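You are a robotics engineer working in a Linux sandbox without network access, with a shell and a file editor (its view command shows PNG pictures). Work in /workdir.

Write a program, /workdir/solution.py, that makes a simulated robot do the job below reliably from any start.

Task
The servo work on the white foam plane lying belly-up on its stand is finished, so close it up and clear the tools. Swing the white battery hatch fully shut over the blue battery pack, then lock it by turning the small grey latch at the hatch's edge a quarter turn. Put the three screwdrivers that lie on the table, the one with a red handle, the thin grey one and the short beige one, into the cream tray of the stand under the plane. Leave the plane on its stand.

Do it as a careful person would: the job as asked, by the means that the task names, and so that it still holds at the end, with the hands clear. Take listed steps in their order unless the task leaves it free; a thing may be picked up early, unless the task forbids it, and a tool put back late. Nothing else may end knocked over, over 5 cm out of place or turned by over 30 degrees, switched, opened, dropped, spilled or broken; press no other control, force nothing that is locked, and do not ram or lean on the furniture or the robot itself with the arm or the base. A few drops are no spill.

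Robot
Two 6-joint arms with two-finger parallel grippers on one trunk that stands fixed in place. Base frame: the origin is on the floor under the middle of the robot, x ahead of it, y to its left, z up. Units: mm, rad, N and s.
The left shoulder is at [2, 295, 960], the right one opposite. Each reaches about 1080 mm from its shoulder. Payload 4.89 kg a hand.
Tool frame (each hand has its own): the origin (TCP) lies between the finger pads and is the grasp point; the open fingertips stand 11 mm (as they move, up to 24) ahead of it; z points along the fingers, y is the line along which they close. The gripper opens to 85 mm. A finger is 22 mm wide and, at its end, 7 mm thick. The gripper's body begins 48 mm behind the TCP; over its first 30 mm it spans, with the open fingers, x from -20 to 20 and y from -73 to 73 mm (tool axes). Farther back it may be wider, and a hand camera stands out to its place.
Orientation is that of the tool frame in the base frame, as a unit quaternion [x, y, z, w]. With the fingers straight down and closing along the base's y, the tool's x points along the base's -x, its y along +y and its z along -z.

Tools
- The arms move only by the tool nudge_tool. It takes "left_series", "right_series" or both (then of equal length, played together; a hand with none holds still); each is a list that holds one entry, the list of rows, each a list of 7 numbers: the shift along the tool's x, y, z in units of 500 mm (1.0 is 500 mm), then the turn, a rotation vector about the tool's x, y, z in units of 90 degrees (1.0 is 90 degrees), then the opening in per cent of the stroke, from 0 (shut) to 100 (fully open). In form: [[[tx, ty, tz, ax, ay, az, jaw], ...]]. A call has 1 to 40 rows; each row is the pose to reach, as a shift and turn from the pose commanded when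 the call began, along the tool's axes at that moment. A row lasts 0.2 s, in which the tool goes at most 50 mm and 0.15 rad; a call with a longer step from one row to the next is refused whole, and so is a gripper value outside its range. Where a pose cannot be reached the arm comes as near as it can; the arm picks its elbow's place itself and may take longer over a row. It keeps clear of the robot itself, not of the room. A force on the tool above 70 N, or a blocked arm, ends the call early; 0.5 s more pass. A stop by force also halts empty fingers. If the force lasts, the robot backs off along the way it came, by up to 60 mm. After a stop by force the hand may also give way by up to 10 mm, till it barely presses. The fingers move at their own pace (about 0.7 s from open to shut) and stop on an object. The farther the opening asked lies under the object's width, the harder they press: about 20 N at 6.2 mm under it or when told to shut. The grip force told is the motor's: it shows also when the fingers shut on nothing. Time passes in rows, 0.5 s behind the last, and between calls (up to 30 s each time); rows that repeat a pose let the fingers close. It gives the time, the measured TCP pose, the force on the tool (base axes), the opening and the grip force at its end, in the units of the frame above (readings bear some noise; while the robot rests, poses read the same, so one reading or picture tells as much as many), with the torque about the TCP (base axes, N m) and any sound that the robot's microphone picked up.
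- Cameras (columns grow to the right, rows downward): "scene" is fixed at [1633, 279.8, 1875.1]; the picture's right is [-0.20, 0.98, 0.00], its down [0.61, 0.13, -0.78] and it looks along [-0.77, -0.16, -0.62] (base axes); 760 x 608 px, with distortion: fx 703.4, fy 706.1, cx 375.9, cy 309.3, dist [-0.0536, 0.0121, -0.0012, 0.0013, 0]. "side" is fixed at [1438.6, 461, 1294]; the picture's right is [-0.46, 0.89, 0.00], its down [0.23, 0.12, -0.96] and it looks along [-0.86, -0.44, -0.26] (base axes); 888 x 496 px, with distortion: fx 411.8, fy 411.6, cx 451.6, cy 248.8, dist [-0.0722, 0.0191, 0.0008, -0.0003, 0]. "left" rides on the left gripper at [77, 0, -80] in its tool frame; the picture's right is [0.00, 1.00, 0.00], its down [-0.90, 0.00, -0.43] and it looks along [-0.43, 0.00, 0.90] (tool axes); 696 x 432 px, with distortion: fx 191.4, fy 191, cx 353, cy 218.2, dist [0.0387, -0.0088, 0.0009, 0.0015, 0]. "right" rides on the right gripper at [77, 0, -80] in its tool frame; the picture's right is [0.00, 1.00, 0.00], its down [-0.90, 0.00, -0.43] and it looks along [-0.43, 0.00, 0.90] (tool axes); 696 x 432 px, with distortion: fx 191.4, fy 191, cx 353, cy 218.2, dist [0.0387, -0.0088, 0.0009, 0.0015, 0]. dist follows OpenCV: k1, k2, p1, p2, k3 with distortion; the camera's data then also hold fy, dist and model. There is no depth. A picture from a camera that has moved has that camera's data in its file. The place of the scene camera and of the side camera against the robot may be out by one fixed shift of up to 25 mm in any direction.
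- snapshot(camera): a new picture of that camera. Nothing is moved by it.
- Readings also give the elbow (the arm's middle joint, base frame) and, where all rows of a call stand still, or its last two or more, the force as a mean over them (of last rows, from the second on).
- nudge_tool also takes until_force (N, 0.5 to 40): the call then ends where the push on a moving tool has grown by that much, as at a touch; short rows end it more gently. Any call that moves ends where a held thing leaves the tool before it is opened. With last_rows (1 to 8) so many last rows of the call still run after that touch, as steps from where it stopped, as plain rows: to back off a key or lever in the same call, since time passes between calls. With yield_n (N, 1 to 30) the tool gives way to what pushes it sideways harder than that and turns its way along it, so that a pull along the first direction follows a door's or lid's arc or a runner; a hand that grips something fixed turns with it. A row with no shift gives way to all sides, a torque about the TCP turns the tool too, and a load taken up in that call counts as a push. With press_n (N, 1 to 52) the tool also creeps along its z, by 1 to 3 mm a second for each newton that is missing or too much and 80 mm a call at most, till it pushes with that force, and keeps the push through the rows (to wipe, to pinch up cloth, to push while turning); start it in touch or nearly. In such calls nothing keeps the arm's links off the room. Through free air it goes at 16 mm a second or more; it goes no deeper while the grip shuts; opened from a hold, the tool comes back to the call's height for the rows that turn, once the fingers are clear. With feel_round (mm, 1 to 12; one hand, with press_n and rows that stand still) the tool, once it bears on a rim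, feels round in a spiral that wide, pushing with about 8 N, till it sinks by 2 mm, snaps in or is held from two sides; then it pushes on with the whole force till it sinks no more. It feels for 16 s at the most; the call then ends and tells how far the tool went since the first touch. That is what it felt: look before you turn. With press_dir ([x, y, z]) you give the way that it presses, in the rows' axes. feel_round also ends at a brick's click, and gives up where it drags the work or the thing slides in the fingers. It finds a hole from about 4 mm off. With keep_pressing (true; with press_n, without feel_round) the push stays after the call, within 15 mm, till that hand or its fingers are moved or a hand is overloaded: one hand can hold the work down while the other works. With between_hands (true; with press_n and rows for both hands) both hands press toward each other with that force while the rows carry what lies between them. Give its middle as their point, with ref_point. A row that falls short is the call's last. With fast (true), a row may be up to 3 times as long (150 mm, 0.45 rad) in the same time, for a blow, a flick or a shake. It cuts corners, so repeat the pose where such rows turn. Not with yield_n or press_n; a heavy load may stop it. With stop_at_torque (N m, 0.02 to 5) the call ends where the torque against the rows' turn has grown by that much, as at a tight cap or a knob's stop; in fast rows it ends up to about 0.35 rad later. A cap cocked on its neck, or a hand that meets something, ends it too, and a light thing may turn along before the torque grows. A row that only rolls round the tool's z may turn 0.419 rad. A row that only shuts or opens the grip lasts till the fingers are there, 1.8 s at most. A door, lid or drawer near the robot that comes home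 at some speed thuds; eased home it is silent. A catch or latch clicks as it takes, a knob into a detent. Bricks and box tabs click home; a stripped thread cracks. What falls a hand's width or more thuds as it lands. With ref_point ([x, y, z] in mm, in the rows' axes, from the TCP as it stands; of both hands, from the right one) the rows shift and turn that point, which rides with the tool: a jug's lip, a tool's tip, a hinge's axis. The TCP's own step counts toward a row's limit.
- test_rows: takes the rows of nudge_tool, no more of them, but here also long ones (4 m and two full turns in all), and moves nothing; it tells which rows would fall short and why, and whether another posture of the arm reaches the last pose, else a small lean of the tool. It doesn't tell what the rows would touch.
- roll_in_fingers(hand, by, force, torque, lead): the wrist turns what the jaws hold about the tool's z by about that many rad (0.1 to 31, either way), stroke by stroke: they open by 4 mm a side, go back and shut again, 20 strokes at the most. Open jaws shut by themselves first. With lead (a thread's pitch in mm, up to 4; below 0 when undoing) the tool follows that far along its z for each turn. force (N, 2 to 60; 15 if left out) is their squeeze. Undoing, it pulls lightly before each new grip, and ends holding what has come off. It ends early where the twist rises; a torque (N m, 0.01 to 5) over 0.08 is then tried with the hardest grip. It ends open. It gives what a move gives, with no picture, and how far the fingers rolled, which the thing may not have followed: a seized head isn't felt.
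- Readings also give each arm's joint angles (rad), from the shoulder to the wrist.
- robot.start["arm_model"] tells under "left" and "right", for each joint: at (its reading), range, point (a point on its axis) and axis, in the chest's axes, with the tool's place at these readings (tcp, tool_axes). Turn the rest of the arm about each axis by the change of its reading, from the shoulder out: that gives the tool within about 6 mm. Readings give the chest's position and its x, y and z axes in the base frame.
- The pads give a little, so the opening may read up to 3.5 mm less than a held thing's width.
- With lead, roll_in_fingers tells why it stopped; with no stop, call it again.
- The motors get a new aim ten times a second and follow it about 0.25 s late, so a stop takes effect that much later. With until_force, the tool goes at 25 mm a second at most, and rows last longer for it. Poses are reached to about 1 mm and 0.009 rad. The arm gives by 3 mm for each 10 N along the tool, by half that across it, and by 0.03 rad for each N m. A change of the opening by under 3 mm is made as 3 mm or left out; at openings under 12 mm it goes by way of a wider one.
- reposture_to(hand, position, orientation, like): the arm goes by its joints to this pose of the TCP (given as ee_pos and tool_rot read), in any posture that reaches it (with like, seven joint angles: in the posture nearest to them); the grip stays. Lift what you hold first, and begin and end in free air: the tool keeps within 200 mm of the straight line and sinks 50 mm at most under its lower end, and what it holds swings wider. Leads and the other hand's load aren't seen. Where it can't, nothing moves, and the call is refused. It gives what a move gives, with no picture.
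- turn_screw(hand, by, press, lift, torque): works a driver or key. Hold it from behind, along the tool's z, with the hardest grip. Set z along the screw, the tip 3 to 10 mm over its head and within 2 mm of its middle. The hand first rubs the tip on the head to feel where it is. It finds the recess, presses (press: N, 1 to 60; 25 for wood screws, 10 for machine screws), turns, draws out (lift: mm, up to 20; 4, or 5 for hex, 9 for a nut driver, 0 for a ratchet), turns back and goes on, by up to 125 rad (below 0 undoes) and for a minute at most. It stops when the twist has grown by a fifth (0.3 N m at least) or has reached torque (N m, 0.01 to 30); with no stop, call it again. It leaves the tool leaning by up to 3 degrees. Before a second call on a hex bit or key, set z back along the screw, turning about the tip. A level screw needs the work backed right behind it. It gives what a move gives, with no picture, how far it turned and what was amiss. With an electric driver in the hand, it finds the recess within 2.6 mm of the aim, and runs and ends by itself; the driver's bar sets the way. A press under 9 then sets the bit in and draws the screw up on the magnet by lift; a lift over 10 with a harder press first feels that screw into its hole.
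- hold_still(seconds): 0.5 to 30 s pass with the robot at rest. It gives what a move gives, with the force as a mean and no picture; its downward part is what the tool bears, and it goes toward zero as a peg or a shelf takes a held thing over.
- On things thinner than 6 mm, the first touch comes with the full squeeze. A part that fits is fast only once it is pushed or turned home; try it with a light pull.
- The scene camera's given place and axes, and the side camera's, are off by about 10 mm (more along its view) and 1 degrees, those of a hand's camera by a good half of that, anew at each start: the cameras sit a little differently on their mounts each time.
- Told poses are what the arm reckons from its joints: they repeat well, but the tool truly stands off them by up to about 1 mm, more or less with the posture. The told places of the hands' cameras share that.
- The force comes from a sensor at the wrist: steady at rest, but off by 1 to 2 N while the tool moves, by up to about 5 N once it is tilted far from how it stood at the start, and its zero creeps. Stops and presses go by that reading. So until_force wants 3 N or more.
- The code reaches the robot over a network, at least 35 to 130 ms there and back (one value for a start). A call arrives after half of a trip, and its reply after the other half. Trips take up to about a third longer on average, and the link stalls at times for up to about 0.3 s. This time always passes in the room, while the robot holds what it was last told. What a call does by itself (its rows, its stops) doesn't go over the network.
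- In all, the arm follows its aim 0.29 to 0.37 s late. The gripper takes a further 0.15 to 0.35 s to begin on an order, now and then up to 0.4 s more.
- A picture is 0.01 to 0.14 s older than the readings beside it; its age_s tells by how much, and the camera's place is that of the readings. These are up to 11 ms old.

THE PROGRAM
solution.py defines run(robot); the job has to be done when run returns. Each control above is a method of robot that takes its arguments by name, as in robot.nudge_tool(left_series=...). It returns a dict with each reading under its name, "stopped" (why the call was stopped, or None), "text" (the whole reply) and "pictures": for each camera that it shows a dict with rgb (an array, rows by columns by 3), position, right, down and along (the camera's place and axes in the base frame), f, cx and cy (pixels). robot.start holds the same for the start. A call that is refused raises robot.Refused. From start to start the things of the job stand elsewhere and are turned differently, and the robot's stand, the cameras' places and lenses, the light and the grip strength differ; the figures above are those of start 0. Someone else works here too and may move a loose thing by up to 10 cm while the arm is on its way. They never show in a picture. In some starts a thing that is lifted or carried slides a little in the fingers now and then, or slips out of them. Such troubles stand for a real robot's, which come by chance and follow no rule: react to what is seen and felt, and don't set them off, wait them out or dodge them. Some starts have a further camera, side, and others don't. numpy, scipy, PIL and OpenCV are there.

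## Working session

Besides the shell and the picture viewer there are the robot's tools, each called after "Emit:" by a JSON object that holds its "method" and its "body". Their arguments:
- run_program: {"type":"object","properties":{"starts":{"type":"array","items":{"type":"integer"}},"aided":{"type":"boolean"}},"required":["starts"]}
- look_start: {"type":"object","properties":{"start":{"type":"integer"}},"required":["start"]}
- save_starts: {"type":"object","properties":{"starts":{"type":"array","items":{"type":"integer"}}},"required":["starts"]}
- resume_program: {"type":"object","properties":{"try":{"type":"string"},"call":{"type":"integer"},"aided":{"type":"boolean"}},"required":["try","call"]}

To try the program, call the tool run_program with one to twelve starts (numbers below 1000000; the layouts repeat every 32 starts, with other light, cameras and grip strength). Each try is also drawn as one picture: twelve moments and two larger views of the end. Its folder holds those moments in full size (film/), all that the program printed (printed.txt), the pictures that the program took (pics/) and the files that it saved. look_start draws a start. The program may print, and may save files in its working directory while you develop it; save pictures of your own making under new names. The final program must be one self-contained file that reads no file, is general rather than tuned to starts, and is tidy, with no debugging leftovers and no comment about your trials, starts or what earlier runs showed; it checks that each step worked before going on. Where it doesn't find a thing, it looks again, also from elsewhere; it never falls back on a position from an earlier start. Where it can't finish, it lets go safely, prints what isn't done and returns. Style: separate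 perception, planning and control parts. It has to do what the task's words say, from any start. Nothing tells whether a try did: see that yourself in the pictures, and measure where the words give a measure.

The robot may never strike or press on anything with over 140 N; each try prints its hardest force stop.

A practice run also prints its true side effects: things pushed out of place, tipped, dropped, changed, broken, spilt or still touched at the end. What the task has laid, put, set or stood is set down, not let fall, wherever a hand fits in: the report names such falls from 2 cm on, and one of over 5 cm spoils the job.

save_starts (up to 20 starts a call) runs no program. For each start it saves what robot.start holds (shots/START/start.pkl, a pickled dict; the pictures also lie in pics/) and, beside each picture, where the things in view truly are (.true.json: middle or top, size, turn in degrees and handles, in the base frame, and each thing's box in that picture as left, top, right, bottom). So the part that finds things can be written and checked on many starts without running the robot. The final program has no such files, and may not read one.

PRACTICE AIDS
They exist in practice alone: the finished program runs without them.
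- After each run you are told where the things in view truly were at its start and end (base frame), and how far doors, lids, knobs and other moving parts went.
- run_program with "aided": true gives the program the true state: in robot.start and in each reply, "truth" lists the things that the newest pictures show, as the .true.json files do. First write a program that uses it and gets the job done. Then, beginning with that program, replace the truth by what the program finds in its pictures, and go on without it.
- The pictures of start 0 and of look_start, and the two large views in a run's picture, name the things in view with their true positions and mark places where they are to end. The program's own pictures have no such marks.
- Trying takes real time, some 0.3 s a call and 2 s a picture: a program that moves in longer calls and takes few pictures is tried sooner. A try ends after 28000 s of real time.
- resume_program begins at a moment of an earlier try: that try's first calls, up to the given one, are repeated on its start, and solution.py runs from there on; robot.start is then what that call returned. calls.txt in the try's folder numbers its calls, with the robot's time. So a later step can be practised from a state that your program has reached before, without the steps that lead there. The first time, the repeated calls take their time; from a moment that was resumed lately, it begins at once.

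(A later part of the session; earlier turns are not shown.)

```bash
cd /workdir; cat src/a_geom.py src/b_view.py src/c_calib.py src/d_plane.py
```

```text
import itertools
from collections import namedtuple

import cv2
import numpy as np
from scipy.optimize import least_squares
from scipy.spatial.transform import Rotation


# ======================================================================== geometry

def unit(v):
    v = np.asarray(v, float)
    return v / np.linalg.norm(v, axis=-1, keepdims=True)


def pose(position=(0, 0, 0), rotation=None):
    """A 4 x 4 pose; a stack of positions and rotations gives a stack of poses."""
    position = np.asarray(position, float)
    out = np.zeros(position.shape[:-1] + (4, 4))
    out[..., :3, :3] = np.eye(3) if rotation is None else rotation
    out[..., :3, 3] = position
    out[..., 3, 3] = 1
    return out


def turned(axes, *degrees):
    """The rotation by these angles about the named axes, each carried along by those before it."""
    return Rotation.from_euler(axes.upper(), degrees, degrees=True).as_matrix().reshape(3, 3)


def displaced(steps):
    """Poses from rows of a shift (mm) and a rotation vector (degrees)."""
    steps = np.asarray(steps, float)
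    return pose(steps[..., :3], Rotation.from_rotvec(np.radians(steps[..., 3:])).as_matrix())


def apply(poses, points):
    """The points, given in the frame of each pose, in the frame that the poses are given in."""
    points = np.asarray(points, float)
    shift = poses[..., :3, 3] if points.ndim == 1 else poses[..., None, :3, 3]
    return points @ np.swapaxes(poses[..., :3, :3], -1, -2) + shift


def heading(frame):
    """Direction of a frame's x axis on the floor plan, in degrees."""
    return np.degrees(np.arctan2(frame[1, 0], frame[0, 0]))


def levelled(frame):
    return pose(frame[:3, 3], turned("z", heading(frame)))


def wrapped(degrees):
    return (degrees + 180) % 360 - 180


def fingers_down(yaw, pitch=0.0, roll=0.0):
    """Tool rotation with the fingers down and its x along yaw, then tipped about its y and its x."""
    return turned("zx", yaw, 180) @ turned("yx", pitch, roll)


# ======================================================================== perception: pictures

class View:
    """A picture with the place that it was taken from."""

    def __init__(self, picture):
        self.rgb = np.asarray(picture["rgb"], np.float32)
        self.focal = np.array([picture["f"], picture.get("fy", picture["f"])])
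        self.centre = np.array([picture["cx"], picture["cy"]])
        self.dist = np.asarray(picture.get("dist", np.zeros(5)), float)
        axes = Rotation.from_matrix(np.column_stack([picture[k] for k in ("right", "down", "along")]))
        self.told = pose(picture["position"], axes.as_matrix())
        self.pose = self.told
        grey = self.rgb.mean(axis=2)
        red, green, blue = np.moveaxis(np.log(self.rgb + 12), 2, 0)
        light = grey / max(np.percentile(grey, 90), 1.0)
        self.channels = {"light": light, "matt": cv2.erode(light, np.ones((3, 3))),     # without the glints on steel
                         "warmth": red - blue, "pinkness": red + blue - 2 * green}
        self.clear = np.ones(grey.shape, np.float32)
        self._smoothed = {}

    def pixels(self, local):
        """Pixel places of points in the camera's frame; those out of its field land off the picture."""
        depth = np.maximum(local[..., 2], 1e-3)
        x, y = np.clip(local[..., 0] / depth, -2.2, 2.2), np.clip(local[..., 1] / depth, -1.5, 1.5)
        k1, k2, p1, p2, k3 = self.dist
        r2 = x * x + y * y
        gain = 1 + r2 * (k1 + r2 * (k2 + r2 * k3))
        u = self.focal[0] * (x * gain + 2 * p1 * x * y + p2 * (r2 + 2 * x * x)) + self.centre[0]
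        v = self.focal[1] * (y * gain + 2 * p2 * x * y + p1 * (r2 + 2 * y * y)) + self.centre[1]
        return np.where(r2 < 4.6, u, -9).astype(np.float32), v.astype(np.float32)

    def project(self, frames, points):
        return self.pixels(apply(np.linalg.inv(self.pose) @ frames, points))

    def rays(self, pixels):
        """Directions, in the camera's frame and with z = 1, of the rays through these pixels."""
        matrix = np.array([[self.focal[0], 0, self.centre[0]], [0, self.focal[1], self.centre[1]], [0, 0, 1]])
        flat = cv2.undistortPoints(np.asarray(pixels, float).reshape(-1, 1, 2), matrix, self.dist)[:, 0]
        return np.column_stack([flat, np.ones(len(flat))])

    def sample(self, channel, sigma, frames, points):
        """A smoothed channel at these points of each frame; NaN off the picture and behind the robot's fingers."""
        if (channel, sigma) not in self._smoothed:
            smooth = cv2.GaussianBlur(self.channels[channel], (0, 0), sigma)
            self._smoothed[channel, sigma] = np.where(self.clear > 0, smooth, np.nan).astype(np.float32)
        return cv2.remap(self._smoothed[channel, sigma], *self.project(frames, points), cv2.INTER_LINEAR,
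                         borderMode=cv2.BORDER_CONSTANT, borderValue=np.nan)


class Outline:
    """Edges of a thing in its own frame: points, each with the direction in which a picture's channel rises."""

    def __init__(self, channel="light"):
        self.channel, self.points, self.rising = channel, np.zeros((0, 3)), np.zeros((0, 3))

    def add(self, points, rising):
        self.points = np.vstack([self.points, points])
        self.rising = np.vstack([self.rising, np.broadcast_to(unit(rising), np.shape(points))])
        return self

    def edge(self, start, end, rising, count):
        return self.add(np.linspace(start, end, count), rising)

    def line(self, start, end, across, count, sign=1):
        """A dark line (or a light one, with sign -1); across reaches from its middle to one side."""
        across = np.asarray(across, float)
        for side in (across, -across):
            self.edge(start + side, end + side, sign * side, count)
        return self

    def ring(self, centre, first, second, count, sign=1):
        """An ellipse with these half axes, dark inside (or light, with sign -1)."""
        angles = np.arange(count)[:, None] * 2 * np.pi / count
        spokes = np.cos(angles) * first + np.sin(angles) * second
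        return self.add(centre + spokes, sign * spokes)

    def contrasts(self, view, frames, reach, sigma):
        """For each frame and point, by how much the channel rises; NaN where it is not in view."""
        both = np.vstack([self.points + reach * self.rising, self.points - reach * self.rising])
        values = view.sample(self.channel, sigma, frames, both)
        return values[:, :len(self.points)] - values[:, len(self.points):]

    def score(self, views, frames, reach, sigma, full=0.25):
        """How well the edges show in the views with the thing at each of the frames, from -1 to 1."""
        return np.mean([np.nan_to_num(np.tanh(self.contrasts(view, frames, reach, sigma) / full)).mean(axis=1)
                        for view in views], axis=0)

    def best(self, views, frames, reach, sigma, count):
        """So many of the frames as score best."""
        return frames[np.argsort(-in_batches(lambda batch: self.score(views, batch, reach, sigma), frames))[:count]]


def in_batches(function, frames):
    return np.concatenate([function(frames[i:i + 4000]) for i in range(0, len(frames), 4000)])


def climb(score, frame, spread, rounds=12, tries=120):
    """The frame near the given one that scores best; spread is the search's width in mm and degrees."""
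    random = np.random.default_rng(0)
    mean, shape = np.zeros(6), np.diag(np.asarray(spread, float))
    for _ in range(rounds):
        steps = mean + random.normal(size=(tries, len(shape))) @ shape
        steps[0] = mean
        best = steps[np.argsort(-score(frame @ displaced(steps)))[:tries // 8]]
        shape = np.linalg.qr(np.vstack([0.75 * (best - mean) / np.sqrt(len(best)), 0.55 * shape]), mode="r")
        mean = best.mean(axis=0)
    frame = frame @ displaced(mean)
    return frame, float(score(frame[None])[0])


# ======================================================================== perception: the hand camera's mount

TOLD_MOUNT = pose((77, 0, -80.4), turned("yz", -25.47, 90))     # the camera in the tool frame, as told
PAD_TIP = 11.0                                                  # open fingertips, ahead of the TCP
STROKE = 85.0                                                   # between the open fingers


def fingertip(opening):
    """How far the fingertips stand ahead of the TCP at this opening."""
    return np.interp(opening, (0, 15, 30, 45, 60, 72, 85), (24.2, 24.0, 23.0, 21.6, 19.3, 16.0, PAD_TIP))


def pad_outline(opening):
    """The silhouette of both open finger pads as the hand's camera sees it, in the tool frame."""
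    outline, half = Outline(), opening / 2
    for side in (1, -1):
        inner, outer = side * half, side * (half + 6.6)
        outline.edge((-11, inner, PAD_TIP - 32), (-11, inner, PAD_TIP - 5), (-1, -side, 0), 14)
        outline.edge((-6, inner, PAD_TIP), (6, inner, PAD_TIP), (0, -side / 2, 1), 8)
        outline.edge((11, outer, PAD_TIP - 9), (11, outer, PAD_TIP - 5), (1, side, 0), 4)
        outline.edge((9.7, inner + side, PAD_TIP - 1.2), (9.7, outer - side, PAD_TIP - 1.2), (1, 0, 1), 6)
    return outline


def matched_rays(views):
    """Rays to the same spots of the room in pairs of views: (first view, second view, rays, rays)."""
    sift, found = cv2.SIFT_create(contrastThreshold=0.02, enable_precise_upscale=True), []
    for view in views:
        points, looks = sift.detectAndCompute(np.uint8(255 * (view.rgb.mean(axis=2) / 255) ** 0.7), None)
        if looks is not None and len(looks) > 20:
            found.append((view, np.array([p.pt for p in points]), np.sqrt(looks / looks.sum(axis=1, keepdims=True))))
    pairs = []
    for (one, at_one, looks_one), (two, at_two, looks_two) in itertools.combinations(found, 2):
        likeness = looks_one @ looks_two.T
        partner, gaps = likeness.argmax(axis=1), 1 - np.sort(likeness, axis=1)[:, -2:]
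        keep = (likeness.argmax(axis=0)[partner] == np.arange(len(partner))) & (gaps[:, 1] < 0.64 * gaps[:, 0])
        keep &= np.linalg.norm(at_one - at_two[partner], axis=1) > 3
        if keep.sum() > 8 and np.linalg.norm(one.told[:3, 3] - two.told[:3, 3]) > 25:
            pairs.append((one, two, one.rays(at_one[keep]), two.rays(at_two[partner[keep]])))
    return pairs


def ray_misses(pairs, correction):
    """By how many pixels matched rays miss each other if the camera sits off its told place by correction."""
    misses = []
    for one, two, rays_one, rays_two in pairs:
        step = np.linalg.inv(two.told @ correction) @ one.told @ correction
        essential = np.cross(step[:3, 3], step[:3, :3], axisb=0).T
        lines_two, lines_one = rays_one @ essential.T, rays_two @ essential
        size = np.sqrt((lines_two[:, :2] ** 2 + lines_one[:, :2] ** 2).sum(axis=1))
        misses.append(one.focal[0] * (rays_two * lines_two).sum(axis=1) / size)
    return np.concatenate(misses)


def find_mount(pictures, opening):
    """Where a hand's camera truly sits in the tool frame, from pictures taken with open fingers from several places.

    The pads, which stand still in the pictures, give its place; the room, which moves, gives its axes.
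    """
    views = [View(picture) for picture in pictures]
    still = View(pictures[0])
    still.channels["light"], still.pose = np.mean([view.channels["light"] for view in views], axis=0), np.eye(4)
    pads, pairs = pad_outline(opening), matched_rays(views)

    def fit_place(tool, spread):
        return climb(lambda frames: pads.score([still], frames, 0.5, 0.7, 0.5), tool, [spread] * 3 + [0] * 3)

    def about_tips(angles):
        return pose((0, 0, PAD_TIP)) @ displaced([0, 0, 0, *angles]) @ pose((0, 0, -PAD_TIP))

    shifts = np.array(list(itertools.product(range(-24, 25, 2), range(-24, 25, 2), range(-34, 35, 2))), float)
    tool, score = fit_place(pads.best([still], np.linalg.inv(TOLD_MOUNT) @ pose(shifts), 2, 1.5, 1)[0], 1.5)
    for softness in (2.0, 0.5) if pairs else ():
        def misses(angles):
            return np.r_[ray_misses(pairs, np.linalg.inv(tool @ about_tips(angles) @ TOLD_MOUNT)), angles]
        tool = tool @ about_tips(least_squares(misses, np.zeros(3), loss="cauchy", f_scale=softness).x)
        tool, score = fit_place(tool, 0.5)
    return np.linalg.inv(tool), score


def hand_view(picture, mount, opening):
    """A hand camera's picture, put at its true place and with the fingers masked out."""
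    view = View(picture)
    view.pose = view.told @ np.linalg.inv(TOLD_MOUNT) @ mount
    height, width = view.clear.shape
    grid = np.stack(np.meshgrid(np.arange(1.5, width, 4), np.arange(1.5, height, 4)), axis=-1)
    rays, hidden = view.rays(grid) @ mount[:3, :3].T, False
    for x in (-12, 0, 12):
        _, y, z = (mount[:3, 3] + rays * (x - mount[0, 3]) / np.minimum(rays[:, :1], -1e-3)).T
        beside, knuckle = np.abs(y) - opening / 2, np.maximum(fingertip(opening) - 25 - z, 0)
        hidden |= (z < fingertip(opening) + 2.5) & (beside < 10 + 1.5 * knuckle) & ((beside > -2.5 - knuckle / 3) | (z < -44))
    view.clear = cv2.resize(np.float32(~hidden).reshape(grid.shape[:2]), (width, height), interpolation=cv2.INTER_NEAREST)
    return view


# ======================================================================== perception: the plane, its hatch and its latch
# The plane's frame has its origin in the latch's pivot, level with the shut hatch; x points to the nose, z up.

VENTS = ((-105.5, -18.7, 10.4), (-150.0, -24.4, 7.8), (-188.0, -28.6, 6.0))     # holes in the belly: x, z, radius
HINGE = np.array([0.0, -45.3, -1.2])                                            # a point on the hatch's hinge line


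def gear_outline():
    """The wire of the landing gear, next to the latch."""
    outline = Outline()
    for side in (1, -1):
        outline.line((-21, side * 4, -5.1), (-21, side * 13, -5.1), (1.2, 0, 0), 6)
        outline.line((-21.4, side * 35, 1.7), (-27.2, side * 95, 56), (1.5, 0, 0), 8)
    return outline


def plane_outline():
    outline = gear_outline()
    for x, z, radius in VENTS:
        outline.ring((x, 0, z), (radius, 0, 0.1 * radius), (0, radius, 0), 12)
    for side in (1, -1):
        outline.ring((-28.3, side * 117.3, 69.8), (13.6, 0, 0), (0, 0, 13.6), 12, -1)
        outline.edge((-260, side * 23.6, -45), (-190, side * 33.6, -45), (0, -side, 0), 6)
        outline.edge((-170, side * 30.6, -28), (-100, side * 38.9, -28), (0, -side, 0), 6)
        outline.edge((-80, side * 36, -12), (-35, side * 40, -12), (0, -side, 0), 4)
    return outline


def dark_spots(view, count):
    """Pixel places of the most striking round dark spots."""
    smooth = cv2.GaussianBlur(view.channels["light"], (0, 0), 4.5)
    xx, yy, xy = (cv2.Sobel(smooth, cv2.CV_32F, *order) for order in ((2, 0), (0, 2), (1, 1)))
    strength = np.where(xx > 0, xx * yy - xy * xy, 0) * view.clear
    rows, columns = np.nonzero(strength == cv2.dilate(strength, np.ones((13, 13))))
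    best = np.argsort(-strength[rows, columns])[:count]
    return np.column_stack([columns[best], rows[best]])


def fit_plane(views, guess, spread=1.0):
    outline = plane_outline()
    guess, _ = climb(lambda frames: outline.score(views, frames, 3, 1.5), guess, spread * np.array([6, 6, 8, 3, 3, 3]))
    return climb(lambda frames: outline.score(views, frames, 1.2, 0.7, 0.4), guess, (1.5, 1.5, 2, 1, 1, 1))


def find_plane(views):
    """The plane's frame and how well it fits: each dark spot is tried as the belly's first hole, at any height and turn."""
    outline, seen = plane_outline(), views[0]
    rays = seen.rays(dark_spots(seen, 20)) @ seen.pose[:3, :3].T
    rays = rays[rays[:, 2] < -0.5]
    holes = seen.pose[:3, 3] + np.concatenate([rays * drop / -rays[:, 2:] for drop in np.geomspace(150, 520, 30)])
    turns = displaced([(0, 0, 0, 0, 0, yaw) for yaw in range(0, 360, 5)]) @ pose((-VENTS[0][0], 0, -VENTS[0][1]))
    frames = (pose(holes)[:, None] @ turns).reshape(-1, 4, 4)
    frames = outline.best([seen], frames, 5, 2.5, 2000)
    return max((fit_plane(views, frame) for frame in outline.best(views, frames, 5, 2.5, 3)), key=lambda fit: fit[1])


def hatch_frame(plane, angle):
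    """The plane's frame, swung about the hinge with the hatch."""
    return plane @ pose(HINGE, turned("x", angle)) @ pose(-HINGE)


def hatch_angle(views, plane):
    """How far the hatch stands open, in degrees, by its free edge, its two ends and its slots."""
    outline = Outline().edge((14, 43.6, 0), (58, 43.6, 0), (0, -1, 0), 10).edge((100, 43.6, 0), (142, 43.6, 0), (0, -1, 0), 10)
    outline.edge((9.3, -15, -1), (9.3, 41, -1), (1, 0, 0), 10).edge((146, -15, -1), (146, 41, -1), (-1, 0, 0), 10)
    for x in (111.3, 119.3, 127.3):
        outline.line((x, -14, 0), (x, 14, 0), (1.8, 0, 0), 3)
    angles = np.arange(-5, 170, 0.5)
    frames = np.array([hatch_frame(plane, angle) for angle in angles])
    scores = [np.nan_to_num(np.tanh(np.abs(outline.contrasts(view, frames, 1.2, 0.7)) / 0.12)) for view in views]
    return angles[np.mean(scores, axis=(0, 2)).argmax()]


def latch_angle(views, plane):
    """How far the grey latch's tongue is turned away from the hatch, in degrees: 0 is locked, 90 is open."""
    tongue = Outline().line((8, 0, 1.5), (16, 0, 1.5), (0, 5.2, 0), 9).edge((17.2, -4, 1.5), (17.2, 4, 1.5), (1, 0, 0), 9)
    angles = np.arange(-30, 120, 0.5)
    turns = displaced([(0, 0, 0, 0, 0, angle) for angle in angles])
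    off_the_gap = np.abs(apply(turns, tongue.points)[..., 0] - 6.7) > 4
    contrasts = np.nan_to_num([np.tanh(tongue.contrasts(view, plane @ turns, 1.0, 0.7) / 0.25) for view in views])
    return angles[((contrasts.mean(axis=0) * off_the_gap).sum(axis=1) / (off_the_gap.sum(axis=1) + 2)).argmax()]
```

```bash
cd /workdir; cat src/e_table.py src/k_kin.py
```

```text
# ======================================================================== perception: the tray and the screwdrivers
# The tray's frame has its origin in the middle of its rim; x points to the plane's nose, z up.
# A screwdriver's frame has its origin on its axis, where the handle is gripped; x points to the tip, z up.

TRAY_HALF = np.array([106.0, 150.0])
TRAY_FLOOR, TABLE = -25.0, -54.0                                # heights in the tray's frame

# Its handle's colour is told by how much warmer it is than the cloth, and how much warmer and pinker than the tray.
Screwdriver = namedtuple("Screwdriver", "name butt neck tip radius warmth tint")
BEIGE = Screwdriver("short beige screwdriver", -21, 31, 70, 6.5, 0.2, (0.05, 0.05))
GREY = Screwdriver("thin grey screwdriver", -34, 37, 122, 8.3, 0.14, (-0.04, 0.05))
RED = Screwdriver("red screwdriver", -41, 46, 119, 10.0, 0.9, (0.8, 0.9))


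def find_tray(views, guess, leeway):
    """The cream tray's frame, sought within the leeway (x, y, z) round the guess, and how well it fits."""
    x, y = TRAY_HALF
    cream = Outline("warmth").edge((-x, 10 - y, 0), (-x, y - 10, 0), (1, 0, 0), 24)
    cream.edge((10 - x, -y, 0), (x - 10, -y, 0), (0, 1, 0), 10).edge((10 - x, y, 0), (x - 10, y, 0), (0, -1, 0), 16)
    cream.edge((10 - x, y - 2, -34), (x - 10, y - 2, -34), (0, -1, 0), 10)
    rim = Outline().edge((-x, 0, 0), (-x, y - 10, 0), (1, 0, 0), 12).edge((x, 0, 0), (x, y - 30, 0), (-1, 0, 0), 12)
    rim.line((10 - x, y - 1, 0), (x - 10, y - 1, 0), (0, 1.3, 0), 12, -1)

    def score(frames):
        return cream.score(views, frames, 2, 1.0, 0.1) + rim.score(views, frames, 1, 0.7)

    spans = [range(-far, far + 1, step) for far, step in zip(leeway, (6, 6, 10))]
    tray = cream.best(views, guess @ displaced(list(itertools.product(*spans, [0], [0], range(-8, 9, 4)))), 6, 1.5, 1)[0]
    spread = np.array([2, 2, min(leeway[2], 3), 0, 0, 1])
    tray, _ = climb(lambda frames: cream.score(views, frames, 4, 1.5, 0.1), tray, 2 * spread)
    return climb(score, tray, spread)


def shaft_outline(tool, end):
    return Outline("matt").line((tool.neck + 5, 0, 0), (end, 0, 0), (0, 1.8, 0), 12)


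def screwdriver_parts(tool):
    """Outlines of the handle's sides and ends, which are warmer in colour than the cloth, and of the shaft.

    The last two are the shaft's root and the whole shaft, which may stick out over the table's edge; either will do.
    """
    radius = tool.radius
    parts = [Outline("warmth").edge((tool.butt + 5, side * radius, 0), (tool.neck - 12, side * radius, 0), (0, -side, 0), 8)
             for side in (1, -1)]
    parts.append(Outline("warmth").edge((tool.butt, -radius / 3, 0), (tool.butt, radius / 3, 0), (1, 0, 0), 3))
    parts.append(Outline("warmth").edge((tool.neck - 2, -radius / 2, 0), (tool.neck - 2, radius / 2, 0), (-1, 0, 0), 2))
    return parts + [shaft_outline(tool, tool.neck + 30), shaft_outline(tool, tool.tip - 8)]


def part_scores(tool, parts, views, frames, reach):
    """For each part and frame, how clearly the part shows in those views that have it in sight."""
    scores = []
    for part in parts:
        full = 0.7 * tool.warmth if part.channel == "warmth" else 0.1
        shown = np.tanh(np.array([part.contrasts(view, frames, reach, 0.8) for view in views]) / full)
        scores.append(np.nansum(shown, axis=(0, 2)) / np.maximum(np.isfinite(shown).sum(axis=(0, 2)), len(part.points)))
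    return np.array(scores)


def warm_spots(views, level, extent):
    """Places on a level frame, within its extent and off the tray, that are warmer in colour than what lies round them."""
    xs, ys = (np.arange(*span, 3.0) for span in extent)
    rows = level @ pose([(0, y, 0) for y in ys])
    maps = np.array([view.sample("warmth", 1.0, rows, [(x, 0, 0) for x in xs]) for view in views])
    seen = np.isfinite(maps).sum(axis=0)
    warmth = np.where(seen > 0, np.nansum(maps, axis=0) / np.maximum(seen, 1), 9).astype(np.float32)
    above = cv2.morphologyEx(warmth, cv2.MORPH_TOPHAT, cv2.getStructuringElement(cv2.MORPH_ELLIPSE, (11, 11)))
    j, i = np.nonzero(cv2.erode(np.where(seen > 0, above, 0), np.ones((3, 3))) > 0.04)
    spots = np.column_stack([xs[i], ys[j], np.zeros(len(i))])
    return spots[(np.abs(spots[:, :2]) > TRAY_HALF).any(axis=1)]


def has_colour(tool, views, frames, end):
    """For each frame, whether it has the colour of this screwdriver's handle, with even cloth round it as far as end."""
    def warmth(points):
        return np.ma.masked_invalid(np.hstack([view.sample("warmth", 1.0, frames, points) for view in views]))

    along = np.linspace(tool.butt + 6, tool.neck - 18, 5)
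    stripes = [np.ma.median(warmth([(x, y * tool.radius, 0) for x in along]), axis=1) for y in (-0.5, 0, 0.5)]
    handle = np.ma.stack(stripes).max(axis=0)                       # a highlight may run along one of the stripes
    around = warmth([(x, side * (tool.radius + 8), 0) for x in np.linspace(tool.butt, end, 8) for side in (1, -1)])
    cloth = np.ma.median(around, axis=1)
    even = (np.abs(around - cloth[:, None]) < 0.07).mean(axis=1) > 0.6
    share = (handle - cloth) / tool.warmth
    return (even & (share > 0.4) & (share < 1.8)).filled(False)


def resting_frames(tool, views, tray, extent, slope):
    """Frames that a screwdriver may have with its tip raised by slope (degrees) and its lower end on the table."""
    rise = -np.sin(np.radians(slope)) * (tool.butt if slope >= 0 else tool.tip)
    level = tray @ pose((0, 0, TABLE + tool.radius - 0.5 + rise))
    turns = np.array([pose(rotation=turned("zy", yaw, -slope)) for yaw in range(0, 360, 10)])
    return (level @ pose(warm_spots(views, level, extent))[:, None] @ turns).reshape(-1, 4, 4)


def find_screwdriver(tool, views, tray, extent, leaning=False):
    """The screwdriver's frame if it lies on the table, within the extent in the tray's x and y, else None.

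    One that is leaning, on the tray or on something else, takes views from several places.
    """
    if not views:
        return None
    slopes, end, spread = ((-15, 15, 30, 45), tool.neck, (3, 2, 4, 0, 5, 4)) if leaning else ((0,), tool.tip, (3, 2, 0, 0, 0, 4))
    parts, frames = screwdriver_parts(tool), np.vstack([resting_frames(tool, views, tray, extent, slope) for slope in slopes])
    if len(frames):
        frames = frames[in_batches(lambda batch: has_colour(tool, views, batch, end), frames)]
    if not len(frames):
        return None
    rough = in_batches(lambda batch: part_scores(tool, parts[:4], views, batch, 4).mean(axis=0), frames)
    best, found = 0.33, None
    for _ in range(8):
        frame = frames[rough.argmax()]
        rough[(np.linalg.norm(frames[:, :3, 3] - frame[:3, 3], axis=1) < 25) & (frames[:, :3, 0] @ frame[:3, 0] > 0.9)] = -1
        frame, _ = climb(lambda f: part_scores(tool, parts, views, f, 2.5).mean(axis=0), frame, spread, 9, 80)
        *handle, root, shaft = part_scores(tool, parts, views, frame[None], 3)[:, 0]
        weakest = min(*handle, max(root, shaft))
        LOG.append((tool.name, frame, part_scores(tool, parts, views, frame[None], 3)[:, 0]))
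        if weakest > best and has_colour(tool, views, frame[None], end)[0]:
            best, found = weakest, frame
    return found


def leans(frame):
    return abs(frame[2, 0]) > 1e-3


def shows_in_tray(tool, view, tray):
    """Whether the screwdriver lies within the tray: a dark shaft, and a handle darker than the floor and of the right tint."""
    def tints(frames, points):
        return np.stack([view.sample(channel, 1.5, frames, points) for channel in ("warmth", "pinkness")], axis=-1)

    def likeness(frames, points):
        misses = np.linalg.norm(tints(frames, points) - cream - tool.tint, axis=-1) / np.linalg.norm(tool.tint)
        return np.nan_to_num(np.exp(-misses ** 2 / 0.7)).mean(axis=1)

    def darkness(frames):
        floor = np.maximum(*(view.sample("light", 0.7, frames, rod + (0, y, 0)) for y in (-6, 6))).mean(axis=1)
        flanks = np.maximum(*(view.sample("light", 0.7, frames, handle + (0, y * tool.radius, 0)) for y in (-0.7, 0.7)))
        return np.nan_to_num(np.tanh((floor - flanks.mean(axis=1)) / 0.08))

    def score(frames):
        ends = apply(np.linalg.inv(tray) @ frames, [(tool.butt + 5, 0, 0), (tool.tip - 5, 0, 0)])
        within = (np.abs(ends[..., :2]) < TRAY_HALF).all(axis=(1, 2))
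        return within * np.min([likeness(frames, handle), darkness(frames), shaft.score([view], frames, 2, 0.7, 0.12)], axis=0)

    handle = np.linspace((tool.butt + 8, 0, 0), (tool.neck - 12, 0, 0), 8)
    rod = np.linspace((tool.neck + 5, 0, 0), (tool.tip - 8, 0, 0), 2)
    shaft = Outline().line(*rod, (0, 1.8, 0), 12)
    places = tray @ pose(list(itertools.product(range(-98, 99, 2), range(-140, 141, 5), [TRAY_FLOOR + tool.radius])))
    cream = np.nanmedian(tints(places, handle[:1]), axis=(0, 1))
    places = places[np.argsort(-likeness(places, [(-3, 0, 0), (3, 0, 0), (0, -3, 0), (0, 3, 0)]))[:200]]
    frames = (places[:, None] @ displaced([(0, 0, 0, 0, 0, yaw) for yaw in range(0, 360, 3)])).reshape(-1, 4, 4)
    frame, fit = climb(score, frames[in_batches(score, frames).argmax()], (3, 1, 0, 0, 0, 1), 6, 80)
    NOTE("in tray", tool, np.linalg.inv(tray) @ frame, fit, np.r_[likeness(frame[None], handle), darkness(frame[None])])
    return fit > 0.68


# ======================================================================== planning: the arm and the room it has

class ArmModel:
    """An arm's kinematics and bulk, from the description that the robot gives at the start."""

    HAND = [((0, 0, -262), (0, 0, -105), 44), ((0, -40, -62), (0, 40, -62), 26),
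            ((40, 0, -110), (78, 0, -86), 24), ((-45, 0, -120), (-45, 0, -100), 25)]

    def __init__(self, start, side):
        model = start["arm_model"][side]
        chest = pose(start["chest position"], np.array(start["chest axes"]).T)
        self.moving = [i for i, axis in enumerate(model["axis"]) if np.linalg.norm(axis) > 0.5]
        self.points = apply(chest, np.array(model["point"])[self.moving])
        self.axes = unit(np.array(model["axis"])[self.moving] @ chest[:3, :3].T)
        self.rest = np.array(model["at"])[self.moving]
        self.low, self.high = (np.array(model["range"])[self.moving] + [0.06, -0.06]).T
        self.low[2] = 0.3                                           # keep the elbow bent
        self.tool = chest @ pose(model["tcp"], np.array(model["tool_axes"]).T)
        self.spin = np.array([np.cross(np.eye(3), axis) for axis in self.axes])
        shoulder, elbow, wrist, knee = self.points[1:5]
        upper_end = elbow + self.axes[1] * ((shoulder - elbow) @ self.axes[1])
        hub = apply(self.tool, (0, 0, -242))
        capsules = [(1, shoulder, upper_end, 50), (2, upper_end, elbow, 58), (2, elbow, wrist, 42),
                    (3, wrist + 22 * unit(wrist - knee), knee, 43), (4, knee + 20 * unit(knee - hub), hub, 43)]
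        capsules += [(5, apply(self.tool, a), apply(self.tool, b), radius) for a, b, radius in self.HAND]
        self.carriers = [c[0] for c in capsules]
        self.ends = np.array([c[1:3] for c in capsules])
        self.radii = np.array([c[3] for c in capsules], float)

    def links(self, joints):
        """How each link has moved from where it was at the start."""
        angles = (joints - self.rest)[:, None, None]
        turns = np.eye(3) + np.sin(angles) * self.spin + (1 - np.cos(angles)) * self.spin @ self.spin
        steps = pose(self.points - np.einsum("nij,nj->ni", turns, self.points), turns)
        return np.array(list(itertools.accumulate(steps, np.matmul)))

    def solve(self, target, joints):
        """The joint angles next to the given ones that reach the target, or None."""
        for _ in range(25):
            links = self.links(joints)
            tool = links[-1] @ self.tool
            twist = Rotation.from_matrix(target[:3, :3] @ tool[:3, :3].T).as_rotvec()
            error = np.r_[(target[:3, 3] - tool[:3, 3]) / 300, twist]
            if np.abs(error).max() < 1e-3:
                return joints if np.all((joints > self.low) & (joints < self.high)) else None
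            axes = np.einsum("nij,nj->ni", links[:, :3, :3], self.axes)
            points = np.einsum("nij,nj->ni", links[:, :3, :3], self.points) + links[:, :3, 3]
            jacobian = np.hstack([np.cross(axes, tool[:3, 3] - points) / 300, axes]).T
            step = jacobian.T @ np.linalg.solve(jacobian @ jacobian.T + 1e-4 * np.eye(6), error)
            joints = joints + step * min(1.0, 0.4 / np.abs(step).max())
        return None

    def reach(self, target):
        """The joint angles, in the posture that the arm starts in, for a target with the fingers about down; or None."""
        joints = self.solve(pose(target[:3, 3], fingers_down(180)), self.rest)
        if joints is None:
            joints = self.rest
        roll = wrapped(np.degrees(joints[5]) + np.sign(self.axes[5] @ self.tool[:3, 2]) * (180 - heading(target)))
        return self.solve(target, np.r_[joints[:5], np.radians(roll)])

    def gaps(self, joints, balls):
        """For each part of the arm, its distance from the nearest ball (rows of x, y, z and radius)."""
        ends = apply(self.links(joints)[self.carriers], self.ends)
        return capsule_gaps(ends[:, 0], ends[:, 1], balls).min(axis=1) - self.radii


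def capsule_gaps(starts, ends, balls):
    """Distances from each line segment to each ball's surface."""
    along = (ends - starts)[:, None]
    offsets = balls[None, :, :3] - starts[:, None]
    share = np.clip((offsets * along).sum(axis=2) / (along * along).sum(axis=2), 0, 1)
    return np.linalg.norm(offsets - share[..., None] * along, axis=2) - balls[:, 3]


def balls_along(corners, radius, spacing=12.0):
    """Balls in a row along a line with these corners."""
    corners = np.asarray(corners, float)
    rows = [np.linspace(a, b, int(np.linalg.norm(b - a) / spacing) + 2) for a, b in zip(corners, corners[1:])]
    centres = np.vstack(rows)
    return np.column_stack([centres, np.full(len(centres), radius)])


def placed(frame, balls):
    return np.column_stack([apply(frame, balls[:, :3]), balls[:, 3]])


def plane_bulk(plane):
    """Balls that fill the plane and its stand."""
    body = [balls_along([(-330, 0, -65), (-90, 0, -55)], 38, 25), balls_along([(-440, 0, -70), (-330, 0, -65)], 18),
            balls_along([(232, 0, 0), (228, 0, 65)], 28), balls_along([(290, 0, -70), (345, 0, -70)], 45, 25)]
    for side in (1, -1):
        body += [balls_along([(-80, side * 26, z), (270, side * 26, z)], 26, 20) for z in (-28, -62, -96)]
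        body += [balls_along([(-60, side * 24, -125), (110, side * 24, -130)], 26, 20),
                 balls_along([(-20, side * 25, -4), (-22, side * 115, 72)], 3),
                 balls_along([(-22 + 22 * np.cos(a), side * 126, 72 + 22 * np.sin(a)) for a in np.arange(8) * 0.9], 11),
                 balls_along([(-462, side * 35, -78), (-449, side * 196, -78), (-382, side * 198, -78),
                              (-370, side * 186, -78), (-333, side * 30, -78)], 5, 10),
                 balls_along([(-410, side * 30, -78), (-410, side * 190, -78)], 5, 20)]
    stand = []
    for x in (-182, 218):
        cradle = [(156, -305), (136, -147), (180, -97), (177, -72), (146, -62), (-18, -127), (-99, -20), (-124, -42),
                  (-87, -152), (-104, -305)]
        stand += [balls_along([(x, y, z) for y, z in cradle], 13), balls_along([(x, -105, -325), (x, 162, -325)], 21)]
    return np.vstack([placed(plane, np.vstack(body)), placed(levelled(plane) @ pose(rotation=turned("z", -2)), np.vstack(stand))])


def tray_bulk(tray):
    """Balls that stand for the tray's rim, the foot of its walls, the two rods that it rests on, and the table."""
    corners = [(1, 1), (1, -1), (-1, -1), (-1, 1), (1, 1)]
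    walls = [balls_along([(*(TRAY_HALF - 2) * corner, z) for corner in corners], 2, 8) for z in (-2, -32)]
    rods = [balls_along([(-260, y, -37), (125, y, -37)], 3, 5) for y in (99, -123)]
    return placed(tray, np.vstack([*walls, *rods, (0, 250, TABLE - 5 - 1e5, 1e5)]))


def screwdriver_bulk(tool, lying):
    handle = balls_along([(tool.butt + tool.radius, 0, 0), (tool.neck - tool.radius, 0, 0)], tool.radius + 0.5, 4)
    return placed(lying, np.vstack([handle, balls_along([(tool.neck, 0, 0), (tool.tip, 0, 0)], 2, 4)]))


def finger_room(tcp, opening, balls):
    """Distance of the nearest ball from the fingers, which thicken toward the knuckles, and from what lies between them."""
    x, y, z = apply(np.linalg.inv(tcp), balls[:, :3]).T
    height = fingertip(opening) - z
    top = height + balls[:, 3]
    beyond = np.array([np.abs(x) - np.interp(top, (36, 42), (11, 19)),
                       np.abs(y) - opening / 2 - np.interp(top, (5, 7, 36, 48), (6.6, 12.5, 12.5, 33)), -height])
    return (np.linalg.norm(np.maximum(beyond, 0), axis=0) + np.minimum(beyond.max(axis=0), 0) - balls[:, 3]).min()
```

```bash
cd /workdir; cat src/l_plan.py src/p_hand.py src/q_plane.py; cat dev/build.py dev/note.py
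```

```text
# ======================================================================== planning: ways, grasps and places

WIDE_BERTH, LEAST_BERTH = 18.0, 2.0             # more room than the first is no gain; less than the second won't do
LANES = {BEIGE: -49.0, GREY: -24.5, RED: -74.5}  # side by side in the tray's long compartment, in the order of filling
YARD = np.array([-60.0, 280.0])                 # in the tray's frame: beside the plane, where the hand has room to turn
HOVER = 85.0                                    # the hand takes its last look from this far over a grasp
CARRY = 16.0                                    # a carried screwdriver passes this far over the tray's rim

Hold = namedtuple("Hold", "along width opening")    # where on the screwdriver, how thick it is there, opening on the way down
Transfer = namedtuple("Transfer", "lying hold grasp place")


def steps_between(start, end, stride, turn):
    """Poses from start (left out) to end, at most stride (mm) and turn (rad) apart."""
    shift = end[:3, 3] - start[:3, 3]
    twist = Rotation.from_matrix(start[:3, :3].T @ end[:3, :3]).as_rotvec()
    count = int(max(np.linalg.norm(shift) / stride, np.linalg.norm(twist) / turn)) + 1
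    shares = np.arange(1, count + 1)[:, None] / count
    return list(pose(start[:3, 3] + shares * shift, start[:3, :3] @ Rotation.from_rotvec(shares * twist).as_matrix()))


def at_height(frame, height):
    return pose((*frame[:2, 3], height), frame[:3, :3])


def room_along(arm, joints, waypoints, obstacles, needed=-np.inf):
    """The arm's least distance from the obstacles on a way; -inf if the way is out of reach or leaves less than needed."""
    least = np.inf
    for start, end in zip(waypoints, waypoints[1:]):
        for step in steps_between(start, end, 30, 0.3):
            joints = arm.solve(step, joints)
            least = -np.inf if joints is None else min(least, arm.gaps(joints, obstacles).min())
            if least <= needed:
                return -np.inf
    return least


def roomiest(arm, joints, start, ways, obstacles):
    """The first of the ways that leaves as wide a berth as its two ends allow, else the one with most room, or None."""
    ends = [arm.gaps(end, obstacles).min() - 1 for end in (joints, arm.reach(ways[0][-1])) if end is not None]
    berth, best, most = min(WIDE_BERTH, *ends), None, min(LEAST_BERTH, ends[0])
    for way in ways:
        room = room_along(arm, joints, [start] + way, obstacles, most)
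        if room > most:
            best, most = way, room + 1
            if room >= berth:
                break
    return best


def both_ways_round(start, end):
    """Two ways from start to end: with the tool swung about the vertical by the short way, and by the long way."""
    turn, middle = wrapped(heading(end) - heading(start)), (start[:3, 3] + end[:3, 3]) / 2
    return [[pose(middle, turned("z", swing / 2) @ start[:3, :3]), end] for swing in (turn, turn - np.copysign(360, turn))]


def ways_by_yard(start, goal, yard):
    """Ways that make their turn in the yard, all but a little that keeps the wrist off the end of its range."""
    ways = []
    for early, late in itertools.product((0, 25, -25), repeat=2):
        arrive, leave = pose(yard, turned("z", early) @ start[:3, :3]), pose(yard, turned("z", late) @ goal[:3, :3])
        ways += [[arrive, *way, goal] for way in both_ways_round(arrive, leave)]
    return ways


def plan_way(arm, joints, start, goal, obstacles, yard=None):
    """Waypoints through free air: straight on, else level and then down, else by way of the yard."""
    heights = sorted([start[2, 3], goal[2, 3]], reverse=True)
    high_start, high_goal = at_height(start, heights[0]), at_height(goal, heights[0])
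    ways = both_ways_round(start, goal) + [[high_start, *way, goal] for way in both_ways_round(high_start, high_goal)]
    for height in heights if yard is not None else ():
        ways += ways_by_yard(start, goal, (*yard, height))
    return roomiest(arm, joints, start, ways, obstacles)


def plan_carry(arm, joints, start, goal, obstacles, yard):
    """Waypoints for a held screwdriver: straight up to the goal's height, then level by way of the yard."""
    lifted = at_height(start, goal[2, 3])
    ways = [[lifted, *way] for way in ways_by_yard(lifted, goal, (*yard, goal[2, 3]))]
    return roomiest(arm, joints, start, ways, obstacles)


def holds_of(tool):
    """Ways to hold a screwdriver, each with the room (mm) that it has to gain to be worth taking."""
    width = 2 * tool.radius
    holds = {Hold(along, width, width + spare): cost + abs(along) / 3
             for along in (0, 9, -9) for spare, cost in ((16, 0), (9, 4))}
    holds[Hold(max(tool.tip - 35, tool.neck + 17), 3.5, 16)] = 14
    return holds


def grasp_of(tool, hold, side, pitch, roll):
    """The TCP in a screwdriver's frame: fingers astride it, with their lowest corner just off the table."""
    rotation = fingers_down(side, pitch, roll)
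    corner = 9 * abs(rotation[2, 0]) + (hold.width / 2 + 6) * abs(rotation[2, 1])
    depth = (tool.radius - 2 - corner) / -rotation[2, 2] - fingertip(hold.width)
    return pose((hold.along, 0, 0)) @ pose(rotation[:, 2] * depth, rotation)


def place_of(tool, hold, tray, roll):
    """The screwdriver's frame in its lane, with the part that is held at the end that the plane leaves free."""
    yaw, overhang = (-90, hold.along - tool.butt) if hold.along < tool.neck else (90, tool.tip - hold.along)
    y = min(TRAY_HALF[1] - 14 - overhang, 104)
    return tray @ pose((LANES[tool], y, TRAY_FLOOR + tool.radius), turned("yz", -roll, yaw)) @ pose((-hold.along, 0, 0))


def over_place(transfer, place):
    """The TCP over a place, at the height at which the screwdriver passes over the tray's rim."""
    return at_height(place @ transfer.grasp, (transfer.place @ transfer.grasp)[2, 3] + CARRY - TRAY_FLOOR)


def plan_transfer(arm, tool, lying, tray, obstacles, neighbours, shunned=()):
    """How to take the screwdriver and lay it in the tray with most room for the arm and the fingers; None if there is none.

    Holds that have failed before are shunned: taken only if the others are much worse.
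    """
    def room_at(target, rise):
        joints = arm.reach(target)
        if joints is None:
            return -np.inf
        return min(room_along(arm, joints, [target, target, pose((0, 0, rise)) @ target], obstacles), WIDE_BERTH)

    def passable(transfer):
        taken = lying @ transfer.grasp
        return (plan_way(arm, arm.reach(hub), hub, pose((0, 0, HOVER)) @ taken, obstacles, hub[:2, 3]) and
                plan_carry(arm, arm.reach(taken), taken, over_place(transfer, transfer.place), obstacles, hub[:2, 3]))

    hub = pose(apply(tray, (*YARD, HOVER)), fingers_down(180))
    if arm.reach(hub) is None:
        return None
    options = [(cost + 8 * shunned.count(hold) + 0.35 * abs(pitch) + 1.2 * abs(roll), hold, side, pitch, roll)
               for hold, cost in holds_of(tool).items()
               for side, pitch, roll in itertools.product((0, 180), range(-20, 31, 5), (0, -6, 6, -12, 12))]
    best, most, near_fingers = None, -np.inf, np.vstack([obstacles, *neighbours])
    for cost, hold, side, pitch, roll in sorted(options):
        if WIDE_BERTH - cost <= most:
            break
        grasp = grasp_of(tool, hold, side, pitch, roll)
        picking = 4 * finger_room(lying @ grasp, hold.opening, near_fingers)
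        if picking > max(LEAST_BERTH, most + cost):
            picking = min(picking, room_at(lying @ grasp, HOVER))
        for tilt in (0, 4, -4, 8):
            if picking > max(LEAST_BERTH, most + cost + 0.2 * abs(tilt)):
                transfer = Transfer(lying, hold, grasp, place_of(tool, hold, tray, tilt))
                room = min(picking, room_at(transfer.place @ grasp, CARRY - TRAY_FLOOR))
                if room > max(LEAST_BERTH, most + cost + 0.2 * abs(tilt)) and passable(transfer):
                    best, most = transfer, room - cost - 0.2 * abs(tilt)
                    PLAN[:] = [hold.along, hold.opening, side, pitch, roll, tilt, picking, room]
    return best


# ======================================================================== control: one hand

class Trouble(Exception):
    """A step could not be done."""


class Hand:
    """One arm with its gripper and its camera."""

    def __init__(self, robot, side):
        self.robot, self.side = robot, side
        self.arm = ArmModel(robot.start, side)
        self.reading = robot.start
        self.grip = STROKE
        self.mount, self.open_pictures = TOLD_MOUNT, []
        self.obstacles, self.yard = np.zeros((1, 4)), None

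    def read(self, name):
        return np.asarray(self.reading[f"{self.side}_{name}"], float)

    def pose(self):
        return pose(self.read("ee_pos"), Rotation.from_quat(self.read("tool_rot")).as_matrix())

    def joints(self):
        return self.read("joint angles")[self.arm.moving]

    def opening(self):
        return float(self.read("opening"))

    def play(self, poses, **options):
        """Run these poses as rows; tells whether the call was stopped."""
        steps = np.linalg.inv(self.pose()) @ np.array(poses)
        twists = Rotation.from_matrix(steps[:, :3, :3]).as_rotvec()
        rows = np.column_stack([steps[:, :3, 3] / 500, twists / (np.pi / 2), np.full(len(steps), 100 * self.grip / STROKE)])
        try:
            self.reading = self.robot.nudge_tool(**{f"{self.side}_series": [rows.tolist()]}, **options)
        except self.robot.Refused as refusal:
            raise Trouble(f"the {self.side} arm refused a move ({refusal})") from refusal
        return bool(self.reading["stopped"])

    def feel(self, targets, stride=3.0, turn=0.1, **options):
        """Move through the targets till a stop that the options ask for; tells whether one came."""
        poses = [self.pose()]
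        for target in targets:
            poses += steps_between(poses[-1], target, stride, turn)
        poses = poses[1:] + [poses[-1]]
        for first in range(0, len(poses), 40):
            rows = poses[first:first + 40]
            if self.play(rows, **options):
                return True
            if np.linalg.norm(self.pose()[:3, 3] - rows[-1][:3, 3]) > 8:
                raise Trouble(f"the {self.side} arm fell short of its aim")
        return False

    def move(self, targets, stride=40.0, exact=False):
        """Move through the targets in free air."""
        if self.feel(targets, stride, 0.14):
            raise Trouble(f"the {self.side} arm was stopped on its way")
        if exact:
            self.settle(targets[-1])

    def settle(self, target):
        """Take out the little by which a move has missed its target."""
        if np.linalg.norm(self.pose()[:3, 3] - target[:3, 3]) > 0.4:
            self.play([target] * 2)

    def way_to(self, goal):
        """A way to the goal that keeps the arm off what is known to be there, or None."""
        return plan_way(self.arm, self.joints(), self.pose(), goal, self.obstacles, self.yard)

    def travel(self, goal):
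        way = self.way_to(goal)
        if way is None:
            raise Trouble(f"the {self.side} arm has no free way")
        self.move(way)

    def rise(self, height, stride=15.0):
        self.move([pose((0, 0, height)) @ self.pose()], stride)

        self.grip = opening
        self.play([self.pose()] * 5)
        return self.opening()

    def snapshot(self):
        picture = self.robot.snapshot(camera=self.side)["pictures"][self.side]
        if self.opening() > STROKE - 1:
            self.open_pictures.append(picture)
        return picture

    def look(self):
        return hand_view(self.snapshot(), self.mount, self.opening())

    def calibrate(self):
        """Find the camera's mount from the pictures taken with open fingers, and give those as views."""
        self.mount, fit = find_mount(self.open_pictures, STROKE)
        if fit < 0.2:
            raise Trouble(f"the {self.side} camera does not show the fingers")
        return [hand_view(picture, self.mount, STROKE) for picture in self.open_pictures]


# ======================================================================== control: shutting and locking the hatch

LOOKOUTS = ((500, -170, 1320), (430, -330, 1340), (430, -20, 1330))     # high over the space in front of the robot


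def over(plane, point, yaw):
    return plane @ pose(point, fingers_down(yaw))


def locate_plane(hand):
    """Find the plane from high up, then measure it from nearer. Gives its frame and the near views."""
    for lookout in LOOKOUTS:
        for shift, yaw in ((-30, 180), (0, 135), (20, 90)):
            hand.travel(pose(np.add(lookout, (shift, 0, 0)), fingers_down(yaw)))
            hand.snapshot()
        plane, fit = find_plane(hand.calibrate()[-3:])
        if fit > 0.25:
            break
    else:
        raise Trouble("the plane was not found")
    hand.obstacles = plane_bulk(plane)
    for point, yaw in (((-35, -5, 135), 150), ((0, -10, 135), 220), ((20, -30, 135), 270)):
        hand.travel(over(plane, point, yaw))
        hand.snapshot()
        views = hand.calibrate()[-3:]
        plane, _ = fit_plane(views, plane)
        hand.obstacles = plane_bulk(plane)
    return plane, views


def inspect_belly(hand, plane):
    """Look at the hatch and the latch from close by. Gives the plane's frame, measured anew, and the views."""
    hand.grip, views = STROKE, []
    for point, yaw in (((20, 0, 70), 180), ((65, 0, 65), 180), ((35, 10, 80), 270)):
        hand.travel(over(plane, point, yaw))
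        views.append(hand.look())
    plane, fit = fit_plane(views, plane, 0.5)
    if fit < 0.2:
        raise Trouble("the plane was lost from sight")
    return plane, views


def swing_hatch(hand, plane, angle):
    """Push the hatch over with the shut fingers and press it home lightly. Gives the height at which it was felt."""
    def pushing(degrees):
        touch = apply(hatch_frame(np.eye(4), degrees), HINGE + (45, 62, 3))
        return over(plane, touch + (0, -11, fingertip(0)), 270)

    overhang = max(HINGE[1] - apply(hatch_frame(np.eye(4), angle), (0, 44, 10))[1], 0)
    behind = pushing(86) @ pose((10 + overhang, 0, 0))
    hand.grip = 0
    hand.move([plane @ at_height(np.linalg.inv(plane) @ behind, 130)])
    hand.move([behind], 20)
    hand.move([pushing(degrees) for degrees in range(86, 12, -5)])
    felt = hand.feel([pushing(12), pushing(-6)], 2, until_force=4)
    height = (np.linalg.inv(plane) @ hand.pose())[2, 3] - fingertip(0)
    hand.move([hand.pose() @ pose((0, 0, -50))])
    return height if felt else None


def shut_hatch(hand, plane, views):
    """Swing the hatch shut. Gives the plane's frame and the close views that show it shut."""
    for _ in range(3):
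        height = swing_hatch(hand, plane, hatch_angle(views, plane))
        plane, views = inspect_belly(hand, plane)
        NOTE("hatch", height, hatch_angle(views, plane), plane)
        if height is not None and abs(height) < 5 and hatch_angle(views, plane) < 3:
            return plane, views
    raise Trouble("the hatch would not shut")


def turn_latch(hand, plane, angle):
    """Pinch the latch by its fin and turn it by this angle, so that the tongue lies over the hatch."""
    def astride(degrees, height=4.5):
        return over(plane, (0, 0, height + fingertip(0)), 180 + degrees)

    hand.grip = 22
    hand.move([astride(angle, 45), astride(angle, 18)], exact=True)
    if not hand.feel([astride(angle)], 2, until_force=4) and 1.5 < hand.set_grip(0) < 8:
        hand.feel([astride(0.5)], 3, 0.06, stop_at_torque=0.2)
    NOTE("latch turn", np.linalg.inv(plane) @ hand.pose(), hand.reading)
    hand.set_grip(22)
    hand.move([hand.pose() @ pose((0, 0, -40))], 20)


def lock_latch(hand, plane, views):
    """Give the latch its quarter turn. Gives the plane's frame and the close views that show it locked."""
    for _ in range(3):
        angle = latch_angle(views, plane)
        turn_latch(hand, plane, 90 if angle > 80 else angle)
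        plane, views = inspect_belly(hand, plane)
        NOTE("latch", angle, latch_angle(views, plane), plane)
        if latch_angle(views, plane) < 5:
            return plane, views
    raise Trouble("the latch would not turn")


def withdraw(hand, plane):
    """Open the fingers a little, in case they hold the latch, and take the hand up and away from the plane."""
    if hand.grip == 0:
        hand.set_grip(22)
    hand.move([at_height(hand.pose(), max(hand.pose()[2, 3], plane[2, 3] + 80))])
    hand.travel(over(plane, (0, -10, 135), 220))
    hand.travel(pose(LOOKOUTS[1], fingers_down(180)))
import glob,sys
parts=[open(f).read() for f in sorted(glob.glob('/workdir/src/[0a-z]_*.py'))]
txt=''.join(parts)
for extra in sys.argv[1:]: txt+='\n\n'+open(extra).read()
open('/workdir/solution.py','w').write(txt)
np.set_printoptions(suppress=True,linewidth=220,precision=2)
LOG=[];COL=[];PLAN=[]
def _fmt(a):
    if isinstance(a,np.ndarray) and a.shape==(4,4): return '[%.1f %.1f %.1f yaw %.1f]'%(*a[:3,3],heading(a))
    if isinstance(a,dict) and 'clock' in a:
        s=_SIDE[0]
        return 't=%s F=%s open=%s/%s stop=%s %s'%(a['clock'],a[s+'_force'],a[s+'_opening'],a[s+'_finger_force'],a['stopped'] and a['stopped'].replace('the force on the tool changed by as much as was asked','FELT').replace('stopped in row','').replace(' hand)',')')[:(24 if 'as was asked' in a['stopped'] else 120)],[l for l in a['text'].split('\n') if 'heard' in l] or '')
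    if isinstance(a,View): return ''
    if isinstance(a,Screwdriver): return a.name.split()[-2]
    if isinstance(a,list): return '['+' '.join(_fmt(x) for x in a)+']'
    if isinstance(a,(float,np.floating)): return '%.2f'%a
    return str(a)
def NOTE(*a):
    with open('notes.txt','a') as f: print(*[_fmt(x) for x in a],file=f)
_SIDE=['right']
_play=Hand.play
def play(self,poses,**o):
    _SIDE[0]=self.side
    j=self.joints(); worst=(1e9,0)
    for p in poses:
        j=self.arm.solve(p,j)
        if j is None: break
        g=self.arm.gaps(j,self.obstacles)
        if g.min()<worst[0]: worst=(g.min(),int(g.argmin()))
    r=_play(self,poses,**o)
    if worst[0]<12 or j is None: NOTE('  room',self.side,worst[0],'part',worst[1],'t',self.reading['clock'],'' if j is not None else 'NO IK')
    h=[l for l in self.reading['text'].split('\n') if 'heard' in l]
    if h or (r and not o): NOTE('  ..',self.reading)
    return r
Hand.play=play
_snap=Hand.snapshot
def snapshot(self):
    p=_snap(self)
    with open('snaps.txt','a') as f: print(self.side,self.reading['clock'],self.opening(),file=f)
    return p
Hand.snapshot=snapshot
```

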